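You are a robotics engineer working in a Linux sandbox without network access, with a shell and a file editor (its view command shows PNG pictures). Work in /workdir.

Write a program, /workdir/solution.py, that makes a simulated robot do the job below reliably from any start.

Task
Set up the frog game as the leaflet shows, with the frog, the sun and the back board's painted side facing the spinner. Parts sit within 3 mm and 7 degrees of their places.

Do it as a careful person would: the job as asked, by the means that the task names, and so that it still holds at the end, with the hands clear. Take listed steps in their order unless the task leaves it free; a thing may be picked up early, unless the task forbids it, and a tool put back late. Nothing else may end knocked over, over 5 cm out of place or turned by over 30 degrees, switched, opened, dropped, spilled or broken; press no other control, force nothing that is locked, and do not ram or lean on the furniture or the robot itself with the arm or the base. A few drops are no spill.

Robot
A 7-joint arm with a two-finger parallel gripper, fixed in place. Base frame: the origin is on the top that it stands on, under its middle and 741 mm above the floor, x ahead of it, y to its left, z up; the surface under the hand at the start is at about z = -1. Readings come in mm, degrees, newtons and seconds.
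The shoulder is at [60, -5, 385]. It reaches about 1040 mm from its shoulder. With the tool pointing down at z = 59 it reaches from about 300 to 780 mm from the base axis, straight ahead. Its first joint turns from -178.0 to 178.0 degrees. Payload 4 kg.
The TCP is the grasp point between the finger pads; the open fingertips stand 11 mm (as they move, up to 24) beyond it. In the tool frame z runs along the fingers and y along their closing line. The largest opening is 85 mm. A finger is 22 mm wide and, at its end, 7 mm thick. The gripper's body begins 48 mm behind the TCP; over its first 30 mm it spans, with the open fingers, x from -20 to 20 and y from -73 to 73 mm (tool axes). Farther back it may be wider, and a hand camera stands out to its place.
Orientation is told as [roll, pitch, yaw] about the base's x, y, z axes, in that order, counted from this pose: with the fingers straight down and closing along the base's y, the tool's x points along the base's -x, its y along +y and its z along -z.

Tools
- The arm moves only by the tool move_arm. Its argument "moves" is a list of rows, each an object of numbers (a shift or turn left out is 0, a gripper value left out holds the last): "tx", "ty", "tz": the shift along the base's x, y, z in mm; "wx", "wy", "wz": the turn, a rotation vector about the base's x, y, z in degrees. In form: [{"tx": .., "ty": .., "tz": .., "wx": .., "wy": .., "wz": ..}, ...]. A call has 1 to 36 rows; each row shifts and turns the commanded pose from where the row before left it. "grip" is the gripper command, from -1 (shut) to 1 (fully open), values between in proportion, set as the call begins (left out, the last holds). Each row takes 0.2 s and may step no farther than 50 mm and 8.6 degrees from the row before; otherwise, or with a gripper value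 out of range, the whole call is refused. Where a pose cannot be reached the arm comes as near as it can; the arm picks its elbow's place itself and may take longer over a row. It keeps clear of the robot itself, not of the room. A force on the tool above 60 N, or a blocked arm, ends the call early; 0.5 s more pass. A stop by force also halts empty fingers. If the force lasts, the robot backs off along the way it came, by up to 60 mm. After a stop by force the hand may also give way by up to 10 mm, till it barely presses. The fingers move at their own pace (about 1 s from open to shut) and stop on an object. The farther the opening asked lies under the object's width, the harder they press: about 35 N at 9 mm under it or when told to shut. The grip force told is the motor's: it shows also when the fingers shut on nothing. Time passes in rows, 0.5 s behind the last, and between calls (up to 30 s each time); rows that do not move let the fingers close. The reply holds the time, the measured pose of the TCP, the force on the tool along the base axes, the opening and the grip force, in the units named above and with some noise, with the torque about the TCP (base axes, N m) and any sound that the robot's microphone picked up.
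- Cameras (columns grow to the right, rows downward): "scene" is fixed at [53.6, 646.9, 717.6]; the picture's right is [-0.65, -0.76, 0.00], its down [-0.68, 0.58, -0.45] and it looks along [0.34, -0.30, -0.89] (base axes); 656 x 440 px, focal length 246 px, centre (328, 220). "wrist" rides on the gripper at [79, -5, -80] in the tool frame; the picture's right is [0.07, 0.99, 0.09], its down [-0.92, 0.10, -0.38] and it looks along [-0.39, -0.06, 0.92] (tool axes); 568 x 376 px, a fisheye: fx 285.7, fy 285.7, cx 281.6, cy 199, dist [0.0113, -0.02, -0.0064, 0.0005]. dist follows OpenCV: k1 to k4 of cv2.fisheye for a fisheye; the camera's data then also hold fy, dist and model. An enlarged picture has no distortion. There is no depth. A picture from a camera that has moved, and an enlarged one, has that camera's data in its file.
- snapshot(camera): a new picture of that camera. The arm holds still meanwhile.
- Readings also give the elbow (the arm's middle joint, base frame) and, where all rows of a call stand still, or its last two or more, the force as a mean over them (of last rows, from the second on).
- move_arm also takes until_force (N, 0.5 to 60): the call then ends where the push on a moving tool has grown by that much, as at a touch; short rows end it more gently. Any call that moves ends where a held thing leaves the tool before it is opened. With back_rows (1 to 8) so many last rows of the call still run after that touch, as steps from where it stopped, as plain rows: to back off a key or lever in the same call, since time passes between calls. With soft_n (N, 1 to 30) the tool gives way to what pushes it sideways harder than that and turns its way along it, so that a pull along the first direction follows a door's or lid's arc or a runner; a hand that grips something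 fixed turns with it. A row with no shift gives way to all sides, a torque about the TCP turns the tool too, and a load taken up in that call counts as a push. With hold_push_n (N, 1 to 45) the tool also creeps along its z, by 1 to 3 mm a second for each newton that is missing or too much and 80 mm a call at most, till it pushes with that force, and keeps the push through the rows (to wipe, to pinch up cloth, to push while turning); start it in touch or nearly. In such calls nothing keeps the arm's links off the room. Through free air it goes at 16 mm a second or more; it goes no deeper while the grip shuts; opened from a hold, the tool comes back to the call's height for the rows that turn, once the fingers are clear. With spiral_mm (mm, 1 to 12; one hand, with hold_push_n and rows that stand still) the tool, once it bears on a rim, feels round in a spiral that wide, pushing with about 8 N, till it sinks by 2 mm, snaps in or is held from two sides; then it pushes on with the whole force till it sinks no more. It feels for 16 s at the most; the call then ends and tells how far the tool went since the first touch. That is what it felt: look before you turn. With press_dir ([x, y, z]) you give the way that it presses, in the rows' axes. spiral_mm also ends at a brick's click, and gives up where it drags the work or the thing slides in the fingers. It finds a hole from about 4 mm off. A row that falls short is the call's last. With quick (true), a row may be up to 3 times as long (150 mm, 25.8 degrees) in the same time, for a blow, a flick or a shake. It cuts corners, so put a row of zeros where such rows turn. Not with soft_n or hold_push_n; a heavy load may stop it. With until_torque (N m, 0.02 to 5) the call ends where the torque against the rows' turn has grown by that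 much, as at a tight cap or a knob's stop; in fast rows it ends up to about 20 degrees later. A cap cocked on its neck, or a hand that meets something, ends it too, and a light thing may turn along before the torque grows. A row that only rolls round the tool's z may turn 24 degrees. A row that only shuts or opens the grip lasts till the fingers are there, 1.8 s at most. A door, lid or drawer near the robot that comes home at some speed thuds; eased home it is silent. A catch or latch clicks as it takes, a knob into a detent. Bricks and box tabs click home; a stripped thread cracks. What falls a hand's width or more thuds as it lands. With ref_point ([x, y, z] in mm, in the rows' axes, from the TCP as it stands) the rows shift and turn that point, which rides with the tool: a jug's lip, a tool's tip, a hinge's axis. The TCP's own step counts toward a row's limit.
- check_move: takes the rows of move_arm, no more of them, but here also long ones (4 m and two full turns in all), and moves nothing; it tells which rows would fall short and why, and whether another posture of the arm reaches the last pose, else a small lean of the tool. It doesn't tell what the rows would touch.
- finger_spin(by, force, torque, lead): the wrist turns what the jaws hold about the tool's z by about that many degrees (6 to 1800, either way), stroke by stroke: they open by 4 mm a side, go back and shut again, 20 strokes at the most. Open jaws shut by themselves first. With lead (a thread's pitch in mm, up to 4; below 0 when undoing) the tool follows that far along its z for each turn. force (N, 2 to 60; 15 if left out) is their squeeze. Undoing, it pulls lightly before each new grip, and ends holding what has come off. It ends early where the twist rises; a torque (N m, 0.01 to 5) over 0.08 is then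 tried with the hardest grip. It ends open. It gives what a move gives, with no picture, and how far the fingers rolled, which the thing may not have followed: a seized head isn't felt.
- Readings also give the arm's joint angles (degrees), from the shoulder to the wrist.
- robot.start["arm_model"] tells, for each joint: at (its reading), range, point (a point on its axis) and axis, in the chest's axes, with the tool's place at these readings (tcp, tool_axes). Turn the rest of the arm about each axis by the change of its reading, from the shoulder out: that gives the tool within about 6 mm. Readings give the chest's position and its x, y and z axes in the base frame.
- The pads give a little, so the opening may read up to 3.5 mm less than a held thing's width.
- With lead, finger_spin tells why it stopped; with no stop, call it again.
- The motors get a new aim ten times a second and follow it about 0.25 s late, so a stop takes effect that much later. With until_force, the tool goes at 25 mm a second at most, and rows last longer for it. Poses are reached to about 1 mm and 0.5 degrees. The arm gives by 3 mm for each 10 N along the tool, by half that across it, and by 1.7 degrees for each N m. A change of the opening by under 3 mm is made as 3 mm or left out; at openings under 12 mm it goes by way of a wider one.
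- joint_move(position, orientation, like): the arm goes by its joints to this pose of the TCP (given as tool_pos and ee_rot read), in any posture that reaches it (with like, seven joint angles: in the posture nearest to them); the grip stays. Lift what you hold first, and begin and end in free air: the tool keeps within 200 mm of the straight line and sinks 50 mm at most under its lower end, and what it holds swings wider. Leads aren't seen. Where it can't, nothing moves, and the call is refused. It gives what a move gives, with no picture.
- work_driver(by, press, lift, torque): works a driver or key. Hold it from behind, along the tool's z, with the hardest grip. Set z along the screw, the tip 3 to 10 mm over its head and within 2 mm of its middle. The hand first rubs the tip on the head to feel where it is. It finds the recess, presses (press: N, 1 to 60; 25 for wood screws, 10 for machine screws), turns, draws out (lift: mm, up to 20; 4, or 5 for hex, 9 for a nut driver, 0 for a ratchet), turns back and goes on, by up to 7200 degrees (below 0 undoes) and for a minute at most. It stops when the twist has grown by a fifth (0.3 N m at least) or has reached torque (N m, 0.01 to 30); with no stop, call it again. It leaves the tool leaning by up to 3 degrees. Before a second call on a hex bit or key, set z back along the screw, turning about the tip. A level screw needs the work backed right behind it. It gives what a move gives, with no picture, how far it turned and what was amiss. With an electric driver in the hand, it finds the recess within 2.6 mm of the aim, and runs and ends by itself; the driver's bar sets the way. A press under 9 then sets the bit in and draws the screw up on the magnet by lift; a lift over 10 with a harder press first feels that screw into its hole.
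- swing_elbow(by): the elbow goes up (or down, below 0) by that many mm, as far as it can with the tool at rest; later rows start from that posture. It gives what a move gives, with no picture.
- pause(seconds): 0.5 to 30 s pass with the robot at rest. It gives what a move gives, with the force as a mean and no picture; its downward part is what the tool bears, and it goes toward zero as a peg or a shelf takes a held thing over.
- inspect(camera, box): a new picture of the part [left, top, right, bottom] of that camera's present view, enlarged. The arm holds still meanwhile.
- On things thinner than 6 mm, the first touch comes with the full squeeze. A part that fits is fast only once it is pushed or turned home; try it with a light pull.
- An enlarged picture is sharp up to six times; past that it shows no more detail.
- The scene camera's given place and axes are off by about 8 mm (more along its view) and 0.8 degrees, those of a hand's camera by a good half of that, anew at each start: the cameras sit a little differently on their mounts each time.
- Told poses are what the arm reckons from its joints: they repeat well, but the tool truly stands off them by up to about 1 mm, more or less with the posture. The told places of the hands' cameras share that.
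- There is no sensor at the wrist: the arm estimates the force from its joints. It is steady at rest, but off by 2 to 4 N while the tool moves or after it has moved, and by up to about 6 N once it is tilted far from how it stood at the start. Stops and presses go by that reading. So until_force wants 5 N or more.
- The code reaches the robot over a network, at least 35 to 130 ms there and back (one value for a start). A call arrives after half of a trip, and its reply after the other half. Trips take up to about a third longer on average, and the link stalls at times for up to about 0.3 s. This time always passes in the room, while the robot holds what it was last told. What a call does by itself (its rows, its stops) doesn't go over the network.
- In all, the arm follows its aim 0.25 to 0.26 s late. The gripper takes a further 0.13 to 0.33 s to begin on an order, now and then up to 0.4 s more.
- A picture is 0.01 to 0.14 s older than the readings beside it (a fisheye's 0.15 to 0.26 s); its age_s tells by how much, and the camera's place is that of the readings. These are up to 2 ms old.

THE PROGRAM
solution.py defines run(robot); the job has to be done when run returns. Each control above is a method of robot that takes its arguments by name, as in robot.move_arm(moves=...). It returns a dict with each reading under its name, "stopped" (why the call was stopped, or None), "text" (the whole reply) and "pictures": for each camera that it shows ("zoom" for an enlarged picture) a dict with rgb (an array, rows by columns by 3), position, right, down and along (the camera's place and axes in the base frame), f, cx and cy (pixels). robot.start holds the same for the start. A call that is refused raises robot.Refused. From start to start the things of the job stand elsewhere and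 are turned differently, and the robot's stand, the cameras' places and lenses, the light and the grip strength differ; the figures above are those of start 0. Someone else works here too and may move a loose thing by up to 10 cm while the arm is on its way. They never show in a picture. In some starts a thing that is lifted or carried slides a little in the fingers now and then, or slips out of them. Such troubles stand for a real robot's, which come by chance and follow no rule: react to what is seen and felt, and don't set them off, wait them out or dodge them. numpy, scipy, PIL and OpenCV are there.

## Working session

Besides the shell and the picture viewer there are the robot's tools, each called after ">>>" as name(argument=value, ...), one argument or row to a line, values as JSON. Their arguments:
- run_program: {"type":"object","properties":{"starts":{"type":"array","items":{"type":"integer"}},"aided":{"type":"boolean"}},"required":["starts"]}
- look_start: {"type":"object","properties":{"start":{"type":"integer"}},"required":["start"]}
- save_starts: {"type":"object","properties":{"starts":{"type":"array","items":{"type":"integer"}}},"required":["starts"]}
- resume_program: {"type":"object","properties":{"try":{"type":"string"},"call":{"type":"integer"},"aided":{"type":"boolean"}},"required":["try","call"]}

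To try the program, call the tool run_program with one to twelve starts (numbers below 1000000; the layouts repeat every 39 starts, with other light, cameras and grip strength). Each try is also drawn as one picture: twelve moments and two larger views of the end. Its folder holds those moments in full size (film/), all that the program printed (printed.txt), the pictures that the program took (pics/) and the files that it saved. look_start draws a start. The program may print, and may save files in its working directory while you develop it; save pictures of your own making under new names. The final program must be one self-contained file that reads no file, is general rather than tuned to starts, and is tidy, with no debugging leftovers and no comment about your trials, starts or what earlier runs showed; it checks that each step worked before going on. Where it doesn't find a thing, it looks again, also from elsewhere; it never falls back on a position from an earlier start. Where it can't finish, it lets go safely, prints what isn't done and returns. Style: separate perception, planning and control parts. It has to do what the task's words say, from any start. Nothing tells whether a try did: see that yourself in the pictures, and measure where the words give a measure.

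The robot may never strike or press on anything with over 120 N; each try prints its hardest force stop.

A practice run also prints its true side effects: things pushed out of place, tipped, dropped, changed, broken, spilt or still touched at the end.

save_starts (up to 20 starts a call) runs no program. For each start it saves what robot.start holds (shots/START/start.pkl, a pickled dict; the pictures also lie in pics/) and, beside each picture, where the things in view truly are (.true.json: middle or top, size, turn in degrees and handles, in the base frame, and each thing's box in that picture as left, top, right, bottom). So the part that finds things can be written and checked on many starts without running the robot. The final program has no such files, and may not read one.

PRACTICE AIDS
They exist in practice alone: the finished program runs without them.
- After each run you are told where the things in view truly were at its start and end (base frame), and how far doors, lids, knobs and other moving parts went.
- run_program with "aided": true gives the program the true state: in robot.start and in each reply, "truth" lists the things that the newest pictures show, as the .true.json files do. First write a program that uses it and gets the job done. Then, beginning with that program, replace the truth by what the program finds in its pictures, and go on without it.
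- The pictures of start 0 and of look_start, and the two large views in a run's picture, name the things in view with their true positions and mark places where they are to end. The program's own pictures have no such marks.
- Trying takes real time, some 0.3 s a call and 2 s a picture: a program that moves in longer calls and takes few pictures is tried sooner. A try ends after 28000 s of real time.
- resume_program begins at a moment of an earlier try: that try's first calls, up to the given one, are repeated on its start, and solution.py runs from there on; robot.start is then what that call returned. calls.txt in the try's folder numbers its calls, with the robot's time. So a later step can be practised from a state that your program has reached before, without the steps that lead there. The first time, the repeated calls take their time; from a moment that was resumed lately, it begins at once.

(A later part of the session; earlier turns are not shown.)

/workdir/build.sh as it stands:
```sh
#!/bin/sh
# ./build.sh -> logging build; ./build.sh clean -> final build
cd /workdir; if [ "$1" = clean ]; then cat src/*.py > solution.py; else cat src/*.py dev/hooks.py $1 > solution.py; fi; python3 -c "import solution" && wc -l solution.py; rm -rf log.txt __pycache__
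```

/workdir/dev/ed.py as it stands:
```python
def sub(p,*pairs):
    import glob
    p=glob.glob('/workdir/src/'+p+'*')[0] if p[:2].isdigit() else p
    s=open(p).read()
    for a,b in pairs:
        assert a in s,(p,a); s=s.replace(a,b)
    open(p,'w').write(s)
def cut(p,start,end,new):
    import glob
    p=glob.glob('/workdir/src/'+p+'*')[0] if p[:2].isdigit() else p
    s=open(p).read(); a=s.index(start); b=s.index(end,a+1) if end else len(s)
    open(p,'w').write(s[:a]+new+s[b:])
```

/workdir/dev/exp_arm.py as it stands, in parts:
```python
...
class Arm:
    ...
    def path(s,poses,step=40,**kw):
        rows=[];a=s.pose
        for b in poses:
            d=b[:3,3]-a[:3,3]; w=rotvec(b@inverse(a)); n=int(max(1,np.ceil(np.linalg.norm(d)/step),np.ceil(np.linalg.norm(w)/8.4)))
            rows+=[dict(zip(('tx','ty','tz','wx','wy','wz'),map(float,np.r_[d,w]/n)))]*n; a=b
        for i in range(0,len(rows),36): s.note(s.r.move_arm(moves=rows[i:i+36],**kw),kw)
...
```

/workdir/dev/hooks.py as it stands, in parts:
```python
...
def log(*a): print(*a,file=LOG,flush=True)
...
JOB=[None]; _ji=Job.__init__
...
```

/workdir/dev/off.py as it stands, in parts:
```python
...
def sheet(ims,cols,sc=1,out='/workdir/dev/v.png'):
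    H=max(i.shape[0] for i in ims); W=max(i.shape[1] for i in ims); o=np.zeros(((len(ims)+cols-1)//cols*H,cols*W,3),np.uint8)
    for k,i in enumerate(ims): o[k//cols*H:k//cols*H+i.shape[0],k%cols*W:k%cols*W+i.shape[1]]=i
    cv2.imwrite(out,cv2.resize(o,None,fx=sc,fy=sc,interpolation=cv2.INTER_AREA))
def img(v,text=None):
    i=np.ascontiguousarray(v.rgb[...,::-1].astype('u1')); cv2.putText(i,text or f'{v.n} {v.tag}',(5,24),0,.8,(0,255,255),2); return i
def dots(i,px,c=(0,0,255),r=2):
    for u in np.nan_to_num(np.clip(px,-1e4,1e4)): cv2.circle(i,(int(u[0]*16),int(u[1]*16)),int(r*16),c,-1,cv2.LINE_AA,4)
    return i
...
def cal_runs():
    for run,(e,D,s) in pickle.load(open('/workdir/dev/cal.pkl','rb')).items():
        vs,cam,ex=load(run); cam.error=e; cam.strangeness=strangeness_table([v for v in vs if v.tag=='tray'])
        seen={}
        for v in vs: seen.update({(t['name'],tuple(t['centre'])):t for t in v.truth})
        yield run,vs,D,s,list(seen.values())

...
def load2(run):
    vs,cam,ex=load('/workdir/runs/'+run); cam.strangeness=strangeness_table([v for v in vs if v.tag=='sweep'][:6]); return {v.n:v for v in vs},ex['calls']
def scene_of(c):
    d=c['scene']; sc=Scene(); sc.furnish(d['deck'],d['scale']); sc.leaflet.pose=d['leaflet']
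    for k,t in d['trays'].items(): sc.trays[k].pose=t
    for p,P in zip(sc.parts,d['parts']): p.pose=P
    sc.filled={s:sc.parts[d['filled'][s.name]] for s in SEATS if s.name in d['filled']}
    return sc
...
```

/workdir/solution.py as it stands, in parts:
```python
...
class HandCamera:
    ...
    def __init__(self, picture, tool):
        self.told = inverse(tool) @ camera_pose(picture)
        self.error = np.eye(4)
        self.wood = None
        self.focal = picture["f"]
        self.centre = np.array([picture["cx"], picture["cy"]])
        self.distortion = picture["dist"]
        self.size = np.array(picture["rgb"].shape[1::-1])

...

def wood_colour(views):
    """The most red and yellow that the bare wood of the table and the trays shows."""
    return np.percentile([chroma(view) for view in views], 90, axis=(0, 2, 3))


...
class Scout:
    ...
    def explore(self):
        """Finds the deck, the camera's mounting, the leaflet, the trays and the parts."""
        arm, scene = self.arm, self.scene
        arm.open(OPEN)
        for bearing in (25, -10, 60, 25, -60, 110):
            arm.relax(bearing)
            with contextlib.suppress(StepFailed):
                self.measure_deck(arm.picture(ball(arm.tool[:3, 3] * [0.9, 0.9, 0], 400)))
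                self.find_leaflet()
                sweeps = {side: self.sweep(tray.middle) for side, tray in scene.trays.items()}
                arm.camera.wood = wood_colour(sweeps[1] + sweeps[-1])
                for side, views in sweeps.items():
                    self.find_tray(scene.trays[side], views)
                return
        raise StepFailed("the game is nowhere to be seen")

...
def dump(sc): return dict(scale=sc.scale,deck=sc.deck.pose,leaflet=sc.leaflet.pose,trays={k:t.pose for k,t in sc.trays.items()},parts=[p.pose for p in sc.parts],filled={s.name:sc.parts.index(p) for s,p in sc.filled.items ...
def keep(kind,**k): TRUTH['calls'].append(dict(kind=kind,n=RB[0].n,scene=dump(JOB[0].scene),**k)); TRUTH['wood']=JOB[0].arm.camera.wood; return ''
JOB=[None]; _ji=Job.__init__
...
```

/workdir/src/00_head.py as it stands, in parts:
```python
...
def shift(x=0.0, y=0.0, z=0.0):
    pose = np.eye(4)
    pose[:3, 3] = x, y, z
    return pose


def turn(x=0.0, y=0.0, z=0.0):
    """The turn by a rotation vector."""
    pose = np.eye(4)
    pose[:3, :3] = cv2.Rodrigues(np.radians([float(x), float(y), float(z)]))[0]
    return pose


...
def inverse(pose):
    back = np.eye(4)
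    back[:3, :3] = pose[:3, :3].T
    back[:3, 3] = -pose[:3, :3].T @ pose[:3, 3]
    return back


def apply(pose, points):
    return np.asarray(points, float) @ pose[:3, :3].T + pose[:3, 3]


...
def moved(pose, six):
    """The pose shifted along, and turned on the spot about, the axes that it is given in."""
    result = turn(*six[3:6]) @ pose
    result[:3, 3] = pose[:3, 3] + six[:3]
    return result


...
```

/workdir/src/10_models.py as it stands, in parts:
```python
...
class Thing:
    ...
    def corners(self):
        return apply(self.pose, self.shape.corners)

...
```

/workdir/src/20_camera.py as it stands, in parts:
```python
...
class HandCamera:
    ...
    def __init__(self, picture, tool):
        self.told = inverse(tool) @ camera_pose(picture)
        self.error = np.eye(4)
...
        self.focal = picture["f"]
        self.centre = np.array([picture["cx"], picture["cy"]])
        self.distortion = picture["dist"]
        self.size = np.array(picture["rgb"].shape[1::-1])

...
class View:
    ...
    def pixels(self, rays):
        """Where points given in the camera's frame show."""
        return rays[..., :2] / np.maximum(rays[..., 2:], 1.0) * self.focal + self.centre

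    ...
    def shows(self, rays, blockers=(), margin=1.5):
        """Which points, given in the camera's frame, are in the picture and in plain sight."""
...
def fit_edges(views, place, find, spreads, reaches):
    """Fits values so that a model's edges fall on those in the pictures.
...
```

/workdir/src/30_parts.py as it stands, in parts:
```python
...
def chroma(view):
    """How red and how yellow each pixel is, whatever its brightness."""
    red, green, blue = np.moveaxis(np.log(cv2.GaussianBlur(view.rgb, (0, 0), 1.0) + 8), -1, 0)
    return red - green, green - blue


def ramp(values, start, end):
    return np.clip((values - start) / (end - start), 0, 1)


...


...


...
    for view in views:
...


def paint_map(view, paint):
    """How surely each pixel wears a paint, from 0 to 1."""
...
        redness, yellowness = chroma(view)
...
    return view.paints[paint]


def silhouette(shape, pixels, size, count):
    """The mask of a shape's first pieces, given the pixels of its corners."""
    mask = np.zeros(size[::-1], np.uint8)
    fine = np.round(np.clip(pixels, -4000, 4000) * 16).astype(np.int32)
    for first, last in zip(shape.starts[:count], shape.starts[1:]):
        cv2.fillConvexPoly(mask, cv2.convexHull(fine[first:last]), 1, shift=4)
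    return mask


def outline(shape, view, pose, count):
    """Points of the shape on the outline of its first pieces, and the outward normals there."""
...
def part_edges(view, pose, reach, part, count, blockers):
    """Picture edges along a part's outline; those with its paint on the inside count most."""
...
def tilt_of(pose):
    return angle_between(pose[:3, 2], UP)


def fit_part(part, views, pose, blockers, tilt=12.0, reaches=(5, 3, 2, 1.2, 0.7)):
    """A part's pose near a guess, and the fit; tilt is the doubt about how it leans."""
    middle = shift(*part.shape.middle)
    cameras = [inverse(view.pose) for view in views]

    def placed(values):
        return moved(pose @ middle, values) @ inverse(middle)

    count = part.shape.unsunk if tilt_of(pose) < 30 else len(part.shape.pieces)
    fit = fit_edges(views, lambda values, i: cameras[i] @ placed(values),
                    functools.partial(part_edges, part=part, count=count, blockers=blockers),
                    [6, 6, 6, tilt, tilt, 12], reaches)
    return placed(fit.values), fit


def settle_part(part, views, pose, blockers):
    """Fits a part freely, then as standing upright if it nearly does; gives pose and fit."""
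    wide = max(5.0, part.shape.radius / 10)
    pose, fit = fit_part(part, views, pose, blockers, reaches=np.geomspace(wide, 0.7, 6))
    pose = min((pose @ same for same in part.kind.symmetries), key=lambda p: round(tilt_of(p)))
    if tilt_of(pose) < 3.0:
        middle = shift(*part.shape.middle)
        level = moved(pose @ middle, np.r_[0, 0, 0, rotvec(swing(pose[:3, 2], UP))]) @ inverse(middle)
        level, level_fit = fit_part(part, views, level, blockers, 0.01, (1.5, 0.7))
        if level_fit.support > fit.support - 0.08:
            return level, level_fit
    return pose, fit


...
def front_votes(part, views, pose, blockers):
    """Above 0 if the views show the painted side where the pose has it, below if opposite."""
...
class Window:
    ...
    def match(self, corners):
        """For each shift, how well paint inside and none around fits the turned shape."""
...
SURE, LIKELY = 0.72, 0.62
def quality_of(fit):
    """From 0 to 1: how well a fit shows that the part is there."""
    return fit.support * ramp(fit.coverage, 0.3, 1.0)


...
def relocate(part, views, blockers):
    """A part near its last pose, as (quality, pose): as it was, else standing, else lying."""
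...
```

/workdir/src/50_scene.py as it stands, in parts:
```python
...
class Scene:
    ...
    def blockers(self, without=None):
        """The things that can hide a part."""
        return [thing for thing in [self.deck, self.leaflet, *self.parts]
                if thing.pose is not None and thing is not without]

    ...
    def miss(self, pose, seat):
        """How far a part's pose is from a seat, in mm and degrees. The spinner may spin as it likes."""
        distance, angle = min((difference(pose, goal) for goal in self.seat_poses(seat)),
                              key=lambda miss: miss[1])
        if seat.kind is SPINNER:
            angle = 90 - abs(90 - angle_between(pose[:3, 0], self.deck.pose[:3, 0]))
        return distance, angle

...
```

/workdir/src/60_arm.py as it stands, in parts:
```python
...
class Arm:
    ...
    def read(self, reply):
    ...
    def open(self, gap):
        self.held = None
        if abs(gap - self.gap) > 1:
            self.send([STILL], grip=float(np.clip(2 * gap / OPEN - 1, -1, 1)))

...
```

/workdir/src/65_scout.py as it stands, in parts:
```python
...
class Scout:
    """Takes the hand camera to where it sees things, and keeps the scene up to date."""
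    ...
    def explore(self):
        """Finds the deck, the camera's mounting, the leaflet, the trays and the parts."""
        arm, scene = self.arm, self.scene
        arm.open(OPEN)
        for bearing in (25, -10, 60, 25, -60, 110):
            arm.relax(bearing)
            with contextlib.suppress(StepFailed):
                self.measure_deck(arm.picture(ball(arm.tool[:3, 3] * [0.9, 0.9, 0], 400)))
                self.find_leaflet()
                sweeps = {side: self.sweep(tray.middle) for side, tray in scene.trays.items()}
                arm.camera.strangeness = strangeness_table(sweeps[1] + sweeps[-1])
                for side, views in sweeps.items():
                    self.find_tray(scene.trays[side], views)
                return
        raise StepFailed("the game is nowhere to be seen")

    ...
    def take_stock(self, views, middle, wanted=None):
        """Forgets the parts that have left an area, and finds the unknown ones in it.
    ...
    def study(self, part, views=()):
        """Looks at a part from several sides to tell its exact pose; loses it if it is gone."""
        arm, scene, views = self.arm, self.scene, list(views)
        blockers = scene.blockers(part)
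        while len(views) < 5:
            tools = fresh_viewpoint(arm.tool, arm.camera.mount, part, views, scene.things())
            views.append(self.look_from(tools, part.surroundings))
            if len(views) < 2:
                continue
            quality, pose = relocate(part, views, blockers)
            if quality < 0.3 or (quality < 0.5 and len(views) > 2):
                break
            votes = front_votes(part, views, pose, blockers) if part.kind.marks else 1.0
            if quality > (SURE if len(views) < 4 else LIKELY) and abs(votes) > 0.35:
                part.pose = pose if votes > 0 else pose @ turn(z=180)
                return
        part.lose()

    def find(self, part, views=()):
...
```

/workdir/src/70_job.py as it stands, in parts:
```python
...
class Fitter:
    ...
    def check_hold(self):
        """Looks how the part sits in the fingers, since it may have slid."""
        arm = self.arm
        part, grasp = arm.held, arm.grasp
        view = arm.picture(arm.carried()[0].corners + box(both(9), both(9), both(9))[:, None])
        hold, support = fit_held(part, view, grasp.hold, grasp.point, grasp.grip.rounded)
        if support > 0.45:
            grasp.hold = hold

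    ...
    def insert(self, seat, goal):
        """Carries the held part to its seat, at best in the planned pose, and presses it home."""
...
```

View /workdir/dev/v.png

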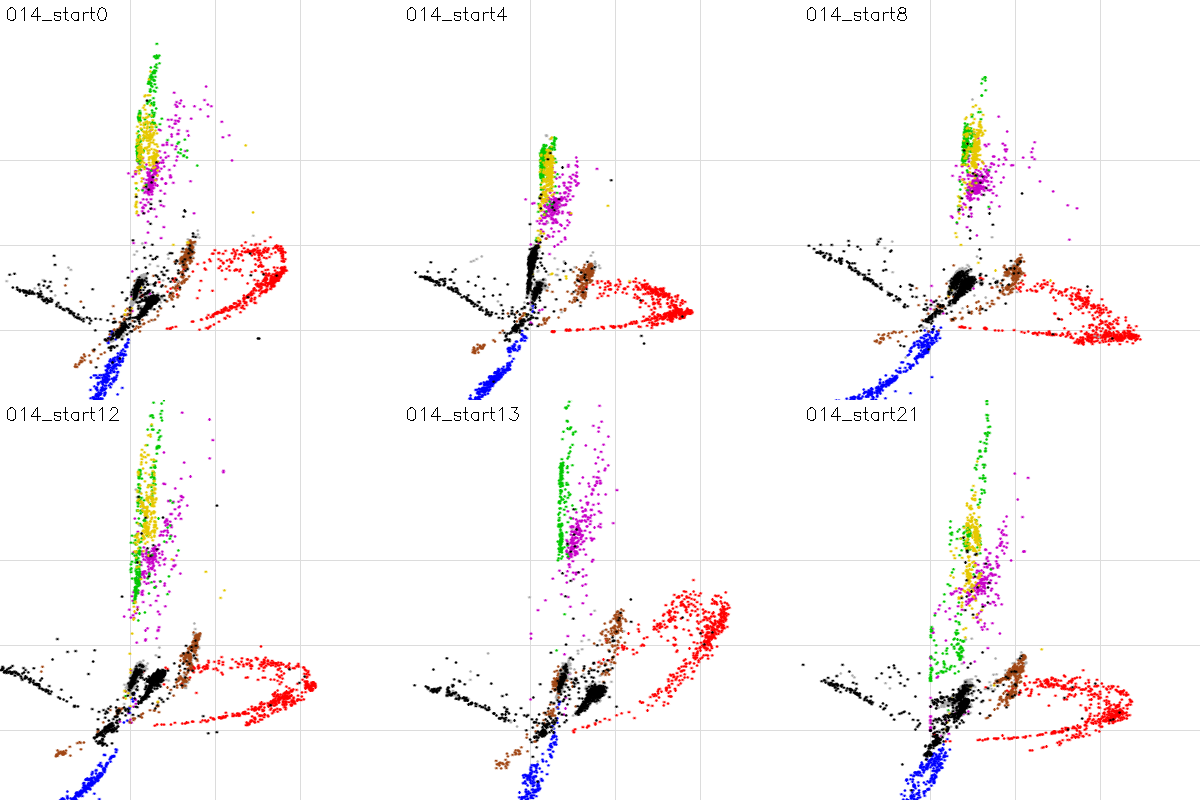

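```bash
cd /workdir/dev && cat > /tmp/e2.py <<'EOF'
import sys; sys.path.insert(0,'/workdir/dev')
from ed import *
cut('30','def wood_colour','def silhouette','''CHROMA_CELL, CHROMA_CELLS = 0.015, 256


def chroma_cells(values):
    return tuple(np.clip(np.divide(values, CHROMA_CELL) + CHROMA_CELLS / 2, 0, CHROMA_CELLS - 1).astype(int))


def strangeness_table(views):
    """For each chroma cell, how far it is from the background colours that fill the views."""
    counts = np.zeros((CHROMA_CELLS, CHROMA_CELLS))
    for view in views:
        np.add.at(counts, chroma_cells(chroma(view)), 1)
    rare = np.uint8(counts < 0.002 * counts.sum())
    return cv2.distanceTransform(rare, cv2.DIST_L2, 5) * CHROMA_CELL


def paint_map(view, paint):
    """How surely each pixel wears a paint, from 0 to 1."""
    if not view.paints:
        redness, yellowness = chroma(view)
        strange = view.camera.strangeness[chroma_cells((redness, yellowness))]
        blue = ramp(-redness - yellowness, 0.25, 0.5) * ramp(-yellowness, 0.05, 0.18)
        red = ramp(strange, 0.1, 0.25) * ramp(redness - 0.3 * yellowness, 0.35, 0.55)
        gold = (ramp(strange, 0.06, 0.2) * ramp(yellowness - redness, 0.2, 0.4)
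                * ramp(yellowness, 0.35, 0.55) * ramp(redness, -0.22, -0.08))
        brown = (ramp(strange, 0.03, 0.08) * ramp(redness, 0.13, 0.22) * ramp(yellowness, 0.0, 0.1)
                 * (1 - gold) * ramp(redness - 0.3 * yellowness, 0.75, 0.6))
        view.paints = dict(blue=blue, red=red, gold=gold, brown=brown)
    return view.paints[paint]


''')
sub('20',('self.wood = None','self.strangeness = None'))
sub('65',('arm.camera.wood = wood_colour(','arm.camera.strangeness = strangeness_table('))
sub('/workdir/dev/hooks.py',("; TRUTH['wood']=JOB[0].arm.camera.wood",""))
sub('/workdir/dev/off.py',("cam.wood=wood_colour(","cam.strangeness=strangeness_table("),("cam.wood=ex['wood']","cam.strangeness=strangeness_table([v for v in vs if v.tag=='sweep'][:6])"))
EOF
python3 /tmp/e2.py && cat > t10.py <<'EOF'
# paint maps of the survey views
from off import *
ims=[]
for run in sys.argv[1:]:
    V,C=load2(run); S=[c for c in C if c['kind']=='stock'][:2]
    for n in (S[0]['views'][0],S[0]['views'][2],S[1]['views'][1]):
        v=V[n]; m=sum(paint_map(v,k)[...,None]*c for k,c in dict(blue=(255,80,0),red=(0,0,255),gold=(0,230,230),brown=(200,200,200)).items())
        ims+=[img(v,run),np.clip(m,0,255).astype('u1')]
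sheet(ims,6,.42)
EOF
cat > t14.py <<'EOF'
# stock-taking and relocation regression on recorded runs
from off import *
from multiprocessing import Pool
KN={'spinner post':'post','brass frog':'frog','painted back board':'back board','sun face':'sun'}
def err(p,P,views):
    T=[t for v in views for t in (v.truth or []) if KN.get(t['name'],t['name'])==p.kind.name]
    c=apply(P,(p.shape.corners.min(0)+p.shape.corners.max(0))/2)
    return min([np.linalg.norm(c-t['centre']) for t in T] or [-1])
def one(run):
    V,C=load2(run); S=[c for c in C if c['kind']=='stock'][:2]; sc=scene_of(S[0])
    for p in sc.parts: p.pose=None
    s=Scout(None,sc); vs=[]
    for c in S: vs+=[V[n] for n in c['views']]; s.take_stock(vs[-3:],c['middle'])
    out=run+' stock '+' '.join(f'{p.kind.name[:3]} '+('NONE' if p.pose is None else f'{err(p,p.pose,vs):.1f}/{quality_of(settle_part(p,vs,p.pose,sc.blockers(p))[1]):.2f}') for p in sc.parts)+'\n     q/err'
    for c in C:
        if c['kind']=='relocate':
            sc=scene_of(c); p=sc.parts[c['part']]; vs=[V[n] for n in c['views']]; q,P=relocate(p,vs,sc.blockers(p)); e=err(p,P,vs[-1:])
            if q<.88 or e>1.8: out+=f' #{c["n"]} {p.kind.name[:3]} {q:.2f}/{e:.1f}'
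    return out
cv2.setNumThreads(1)
runs=[os.path.basename(r) for a in sys.argv[1:] for r in sorted(glob.glob(f'/workdir/runs/{a}'))]
for o in Pool(min(8,len(runs))).imap(one,runs): print(o,flush=True)
EOF
nproc; python3 t10.py 014_start{13,4,21,0} && OMP_NUM_THREADS=1 python3 t14.py '014_*' 013_start11
```

```text
2
014_start0 stock fro 1.0/0.90 pos 1.4/0.77 pos 1.0/0.85 spi 1.3/0.89 bri 0.5/0.77 bri 1.5/0.88 bac 1.4/0.89 sun 1.4/0.91
     q/err #100 pos 0.80/1.1 #159 pos 0.80/1.3 #167 spi 0.80/1.4 #225 spi 0.69/5.9 #229 spi 0.81/2.1 #260 bri 0.75/0.5 #284 bri 0.88/1.8 #292 bri 0.74/0.8 #319 bri 0.93/2.1 #328 bac 0.80/1.2 #370 sun 0.78/1.2
014_start12 stock fro 1.2/0.92 pos 1.4/0.97 pos 1.0/0.93 spi 0.9/0.75 bri 1.2/0.83 bri 1.0/0.92 bac 1.3/0.94 sun 0.8/0.92
     q/err #232 spi 0.72/0.9 #236 spi 0.79/0.5 #245 bri 0.76/2.1 #277 bri 0.75/1.3 #308 bac 0.80/1.5
014_start13 stock fro 1.3/0.88 pos 1.1/0.85 pos 1.9/0.94 spi 0.6/0.88 bri 1.2/0.95 bri 1.4/0.94 bac 0.9/0.91 sun 0.8/0.91
     q/err #428 bac 0.32/874.8 #476 bac 0.51/194.3
014_start21 stock fro 1.4/0.96 pos 0.9/0.83 pos 0.4/0.95 spi 0.9/0.80 bri 0.8/0.92 bri 0.8/0.93 bac 0.5/0.94 sun 1.5/0.86
     q/err
014_start4 stock fro 0.7/0.91 pos 3.5/0.84 pos 0.3/0.87 spi 0.9/0.87 bri 0.4/0.85 bri 0.8/0.92 bac 0.2/0.91 sun 0.9/0.86
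     q/err #284 bac 0.83/0.5
014_start8 stock fro 0.7/0.91 pos 0.9/0.90 pos NONE spi 1.1/0.86 bri 1.3/0.84 bri 1.9/0.92 bac 0.7/0.95 sun 0.7/0.87
     q/err #298 bac 0.78/0.4
013_start11 stock fro 0.9/0.89 pos 0.6/0.85 pos 0.4/0.89 spi 0.4/0.83 bri 0.7/0.95 bri 0.2/0.94 bac 0.6/0.95 sun 0.7/0.91
     q/err #399 sun 0.80/0.5 #425 sun 0.88/0.5
```

View /workdir/dev/v.png

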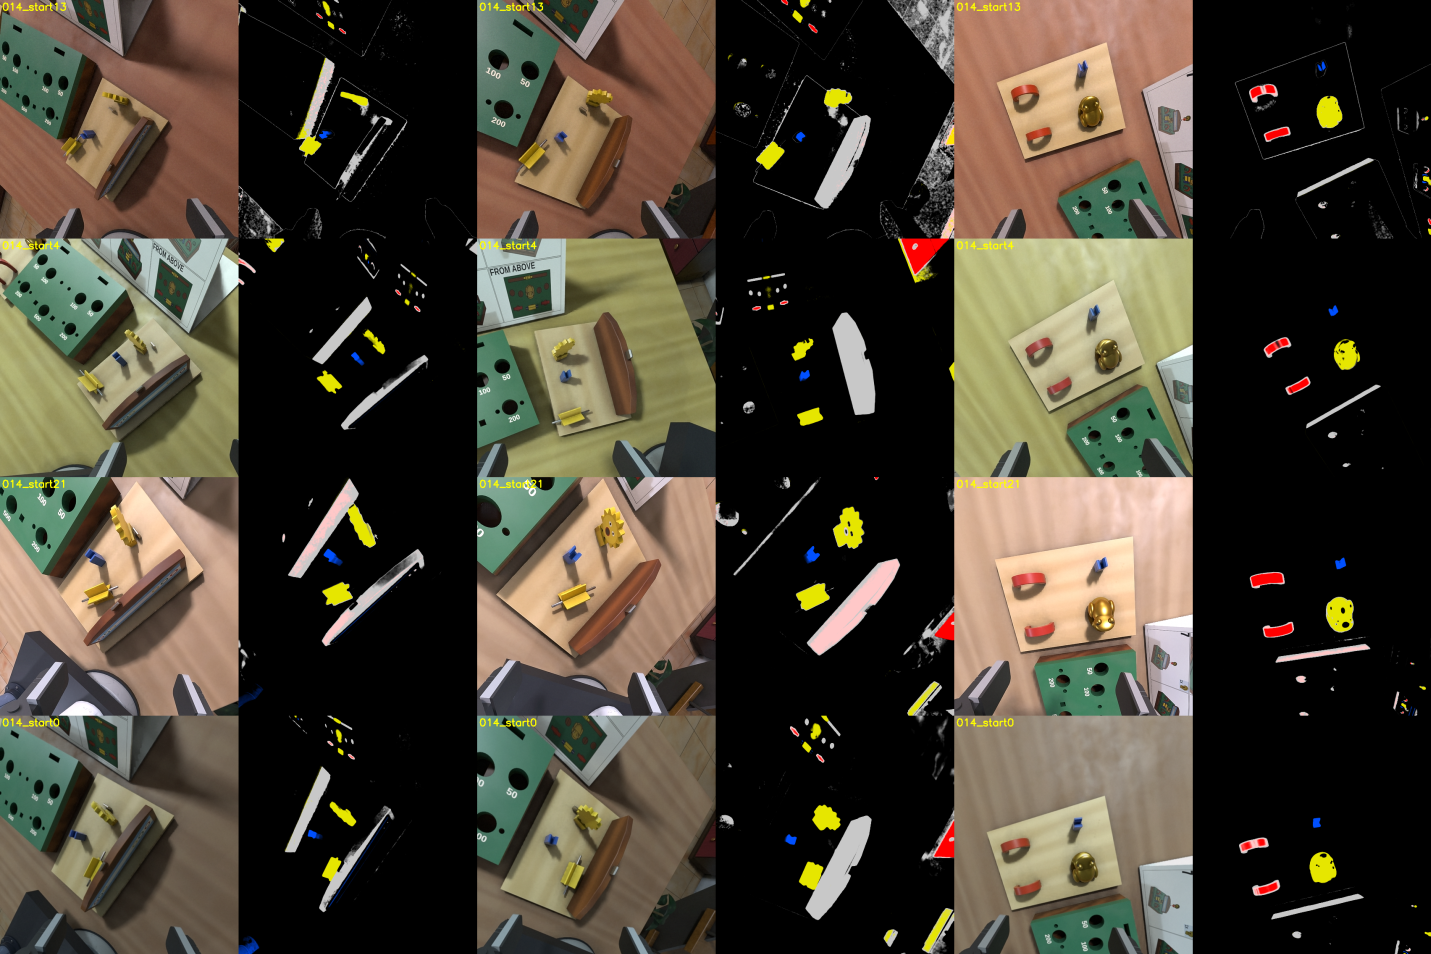

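```bash
cd /workdir/dev && cat > rel.py <<'EOF'
# overlays of relocate calls: RUN:n:n ; green = edge found close, red = none
from off import *
ims=[]
def show(v,p,P,bl,text):
    i=img(v,text); pose=inverse(v.pose)@P; cnt=p.shape.unsunk if tilt_of(P)<30 else len(p.shape.pieces)
    pts,n=outline(p.shape,v,pose,cnt); rays=apply(pose,pts); dots(i,v.pixels(rays)[v.shows(rays,bl)],(0,0,255),2)
    e=part_edges(v,pose,.7,p,cnt,bl); r=apply(pose,e.points); m=np.abs(np.sum((v.pixels(r)-e.pixels)*e.normals,1))<np.maximum(1.2,.5*v.focal/r[:,2])
    return dots(i,v.pixels(r)[m],(0,255,0),2)
if __name__=='__main__':
  for a in sys.argv[1:]:
    run,*ns=a.split(':'); V,C=load2(run)
    for c in C:
        if c['kind']=='relocate' and str(c['n']) in ns:
            sc=scene_of(c); p=sc.parts[c['part']]; vs=[V[n] for n in c['views']]; q,P=relocate(p,vs,sc.blockers(p))
            ims+=[show(v,p,P,sc.blockers(p),f'{run} {c["n"]} q={q:.2f} was {c["q"]:.2f}') for v in vs]
  sheet(ims,4,.62)
EOF
python3 rel.py 014_start0:225:260:100 014_start12:232:245:277; grep -E "take_stock|locate.*post" ../runs/014_start8/log.txt | head -8 | cut -c1-150
```

```text
> take_stock #68 t=96.4
= locate 0.4s post [387. -67.  53.] up=True q=0.61
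= locate 0.4s post [387. -67.  53.] up=True q=0.61
= take_stock ['frog', 'post', 'post', 'bridge', 'bridge']
> take_stock #68 t=96.4
= locate 0.4s post [804. 257.  39.] up=True q=0.90
= locate 0.4s post [804. 257.  53.] up=True q=0.46
= take_stock ['post']
```

View /workdir/dev/v.png

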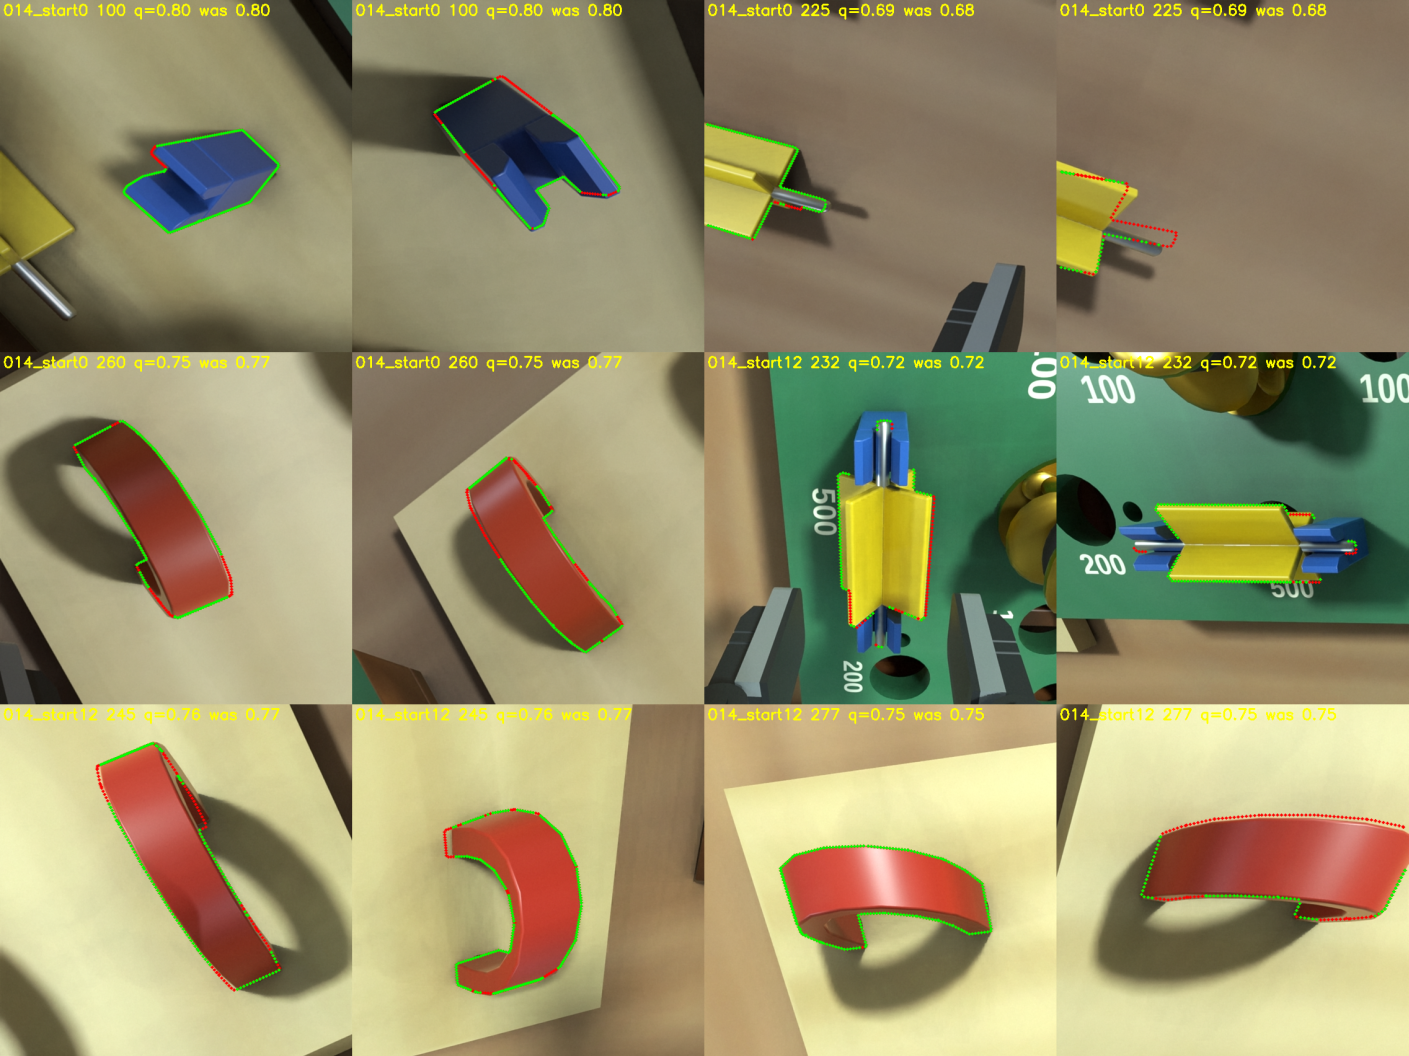

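```bash
cd /workdir/dev && cat > /tmp/e3.py <<'EOF'
import sys; sys.path.insert(0,'/workdir/dev')
from ed import *
cut('30','def fit_part','def settle_part','''def fit_part(part, views, pose, blockers, tilt=12.0, reaches=(5, 3, 2, 1.2, 0.7)):
    """A part's pose near a guess, and the fit; tilt is the doubt about how it leans.

    Each view may be off a little by itself, as the arm's told poses are.
    """
    middle = shift(*part.shape.middle)
    cameras = [inverse(view.pose) for view in views]

    def placed(values):
        return moved(pose @ middle, values) @ inverse(middle)

    def seeming(values, i):
        return shift(*values[6 + 2 * i:8 + 2 * i]) @ cameras[i] @ placed(values)

    count = part.shape.unsunk if tilt_of(pose) < 30 else len(part.shape.pieces)
    fit = fit_edges(views, seeming, functools.partial(part_edges, part=part, count=count, blockers=blockers),
                    [6, 6, 6, tilt, tilt, 12] + [0.3, 0.3] * len(views), reaches)
    return placed(fit.values), fit


''')
sub('30',('blue = ramp(-redness - yellowness, 0.25, 0.5) * ramp(-yellowness, 0.05, 0.18)','blue = ramp(strange, 0.04, 0.14) * ramp(-redness, 0.0, 0.08) * ramp(-yellowness, 0.04, 0.16)'))
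sub('65',('''            votes = front_votes(part, views, pose, blockers) if part.kind.marks else 1.0
            if quality > (SURE if len(views) < 4 else LIKELY) and abs(votes) > 0.35:
                part.pose = pose if votes > 0 else pose @ turn(z=180)
                return
''','''            votes = front_votes(part, views, pose, blockers) if part.kind.marks else 1.0
            strayed = np.linalg.norm(apply(pose, part.shape.middle) - part.middle) > 15
            part.pose = pose if votes > 0 else pose @ turn(z=180)
            if quality > (SURE if len(views) < 4 else LIKELY) and abs(votes) > 0.35 and not strayed:
                return
'''))
EOF
python3 /tmp/e3.py && OMP_NUM_THREADS=1 python3 t14.py '014_*' 013_start11
```

```text
014_start0 stock fro 1.1/0.89 pos 1.5/0.78 pos 1.1/0.85 spi 1.6/0.88 bri 0.3/0.82 bri 0.8/0.87 bac 1.6/0.89 sun 1.3/0.90
     q/err #92 fro 0.88/0.2 #225 spi 0.69/6.0 #229 spi 0.96/2.1 #328 bac 0.80/1.6
014_start12 stock fro 1.3/0.91 pos 1.4/0.96 pos 1.1/0.90 spi 1.0/0.75 bri 1.2/0.84 bri 1.2/0.92 bac 1.4/0.95 sun 0.8/0.91
     q/err #232 spi 0.77/2.1 #308 bac 0.80/1.8
014_start13 stock fro 1.3/0.88 pos 3.5/0.82 pos 1.9/0.91 spi 0.6/0.90 bri 1.3/0.97 bri 1.4/0.95 bac 1.1/0.93 sun 0.8/0.92
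     q/err #428 bac 0.31/874.9 #476 bac 0.60/205.2
014_start21 stock fro 1.4/0.96 pos 0.9/0.83 pos 0.4/0.95 spi 0.7/0.80 bri 0.7/0.92 bri 0.7/0.91 bac 0.6/0.96 sun 1.5/0.87
     q/err
014_start4 stock fro 0.7/0.91 pos 1.2/0.81 pos 0.4/0.87 spi 0.8/0.86 bri 0.5/0.87 bri 0.8/0.92 bac 0.3/0.94 sun 0.8/0.86
     q/err #284 bac 0.80/0.3
014_start8 stock fro 0.7/0.91 pos 0.6/0.85 pos 1.1/0.91 spi 1.1/0.86 bri 1.5/0.85 bri 2.0/0.91 bac 0.8/0.95 sun 0.8/0.88
     q/err #194 spi 0.97/1.9 #298 bac 0.78/0.4
013_start11 stock fro 0.9/0.89 pos 0.6/0.87 pos 0.4/0.87 spi 0.6/0.83 bri 0.7/0.95 bri 0.2/0.95 bac 0.7/0.96 sun 0.7/0.91
     q/err #399 sun 0.86/0.9
```

```bash
cd /workdir && ./build.sh && cat > dev/sum.sh <<'EOF'
#!/bin/sh
# short digest of the logs of a run batch: ./dev/sum.sh 015
cd /workdir; for d in runs/$1*; do echo "== $d $(grep '= calibrate' $d/log.txt | tail -1 | sed 's/.*s=\([0-9.]* sup=[0-9.]*\).*, \(......\).*/s=\1 true \2/') $(tail -1 $d/log.txt | cut -c1-22)"
python3 - $d <<'PY'
import sys,re
L=open(sys.argv[1]+'/log.txt').read().split('\n'); out=[]; seat=''; miss=[]; n=0
for l in L:
    m=re.match(r'  #(\d+)',l)
    if m: n=m[1]
    f=lambda s:[float(x) for x in re.search(r'\[(.*?)\]',s)[1].split()]
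    if l.startswith('> fill'): seat=l[7:].split(' #')[0]
    if l.startswith('= fill'): miss.append(f(l)[0])
    if l.startswith('! ') and not l.startswith('! fill'): out.append(f'{seat}: {l[2:90]}')
    if l.startswith('! fill') and (not out or l[-15:] not in out[-1]): out.append(f'{seat}: {l[2:90]}')
    if l.startswith('= lower') and abs(f(l)[2])>2.5: out.append(f'{seat} #{n}: {l[2:]}')
    if l.startswith('= press_home False'): out.append(f'{seat} #{n}: {l[2:]}')
    if l.startswith('= fit_held'):
        v=f(l); s=float(re.search(r'sup=([\d.]+)',l)[1])
        if max(map(abs,v))>2.2 or s<.8: out.append(f'{seat} #{n}: held {v} {s} '+l.split('|')[-1][:24])
    if l.startswith('= relocate') and float(re.search(r'q=([\d.]+)',l)[1])<.76: out.append(f'{seat} #{n}: {l[16:130]}')
    if 'REFUSED' in l or 'Traceback' in l: out.append(l[:90])
print('   miss',miss)
for o in out[:14]: print('   ',re.sub(' +',' ',o))
PY
done
EOF
chmod +x dev/sum.sh; dev/sum.sh 014 | grep -v 'back board #[345]'
```

```text
2126 solution.py
== runs/014_start0 s=1.0591 sup=0.993 true 1.0615 END 531.2 cpu 38.27686
   miss [0.9, 0.3, 1.0, 1.3, 1.6, 1.7, 1.3, 1.2]
    spinner: pick failed #199: it has moved
    spinner #225: q=0.68 spinner c=[ 45.5 601.3 8.5] yaw=101.0 tilt=12.3 | err [-1.5 -1.7 -5.5] yaw -87.0 tilt 0
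    right bridge #292: q=0.74 bridge c=[181.4 720.6 29.7] yaw=2.4 tilt=0.0 | err [ 0.4 0.6 -0.3] yaw -178.0 tilt 0
== runs/014_start12 s=1.0065 sup=0.997 true 1.0115 END 482.3 cpu 32.84210
   miss [1.0, 0.5, 0.7, 1.5, 1.0, 0.6, 1.1, 1.2]
    spinner #232: q=0.72 spinner c=[380.1 195.3 83.1] yaw=-124.4 tilt=13.4 | err [ 0.1 0.3 -0.9] yaw -124.0 tilt 11
    right bridge #277: q=0.75 bridge c=[535.1 459.8 29. ] yaw=145.9 tilt=0.0 | err [ 0.1 0.8 -1. ] yaw 146.0 tilt 0
== runs/014_start13 s=0.9266 sup=0.999 true 0.9269 END 858.9 cpu 155.8275
   miss [0.5, 0.2, 1.0, 1.0, 0.6, 0.3]
    frog #89: held [-0.7, -0.1, -0.8, -0.4, 3.4, 0.0] 0.97 err [0.4 0.2 1.1] yaw -
    left bridge #231: held [-0.8, -0.1, -1.2, 0.4, 2.3, -0.1] 1.0 err [ 0.2 0.5 -0.1] ya
    back board: fill failed #516: the back board is nowhere to be seen
== runs/014_start21 s=1.0735 sup=0.994 true 1.0769 END 431.2 cpu 28.03564
   miss [0.8, 0.8, 0.7, 1.6, 0.8, 0.9, 0.7, 0.9]
    frog #82: held [0.1, -0.2, 0.7, 0.7, -3.2, 2.0] 0.86 err [ 0.3 -0.5 0.3] ya
== runs/014_start4 s=0.9533 sup=0.997 true 0.9538 END 465.4 cpu 29.80363
   miss [0.7, 0.6, 0.8, 0.9, 0.8, 0.3, 0.7, 0.6]
== runs/014_start8 s=1.0751 sup=0.992 true 1.0807 END 475.4 cpu 32.15938
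   miss [1.5, 0.4, 0.9, 1.4, 0.2, 0.6, 1.0, 0.5]
    frog #89: held [-0.6, -0.2, -1.2, -0.8, -3.7, -0.2] 0.76 err [ 0.4 -0.7 1.3] ya
    frog #92: lower None [-0.4 0.5 14.1 -0. -0. 0.1]
    spinner #209: held [-0.6, -0.5, 0.5, 0.3, -2.6, -0.1] 0.56 err [ 0.7 -0.8 -1.2] ya
    left bridge #243: held [0.3, -0.3, 1.6, 0.1, 2.9, -0.0] 1.0 err [1.3 1.3 1.3] yaw -
```

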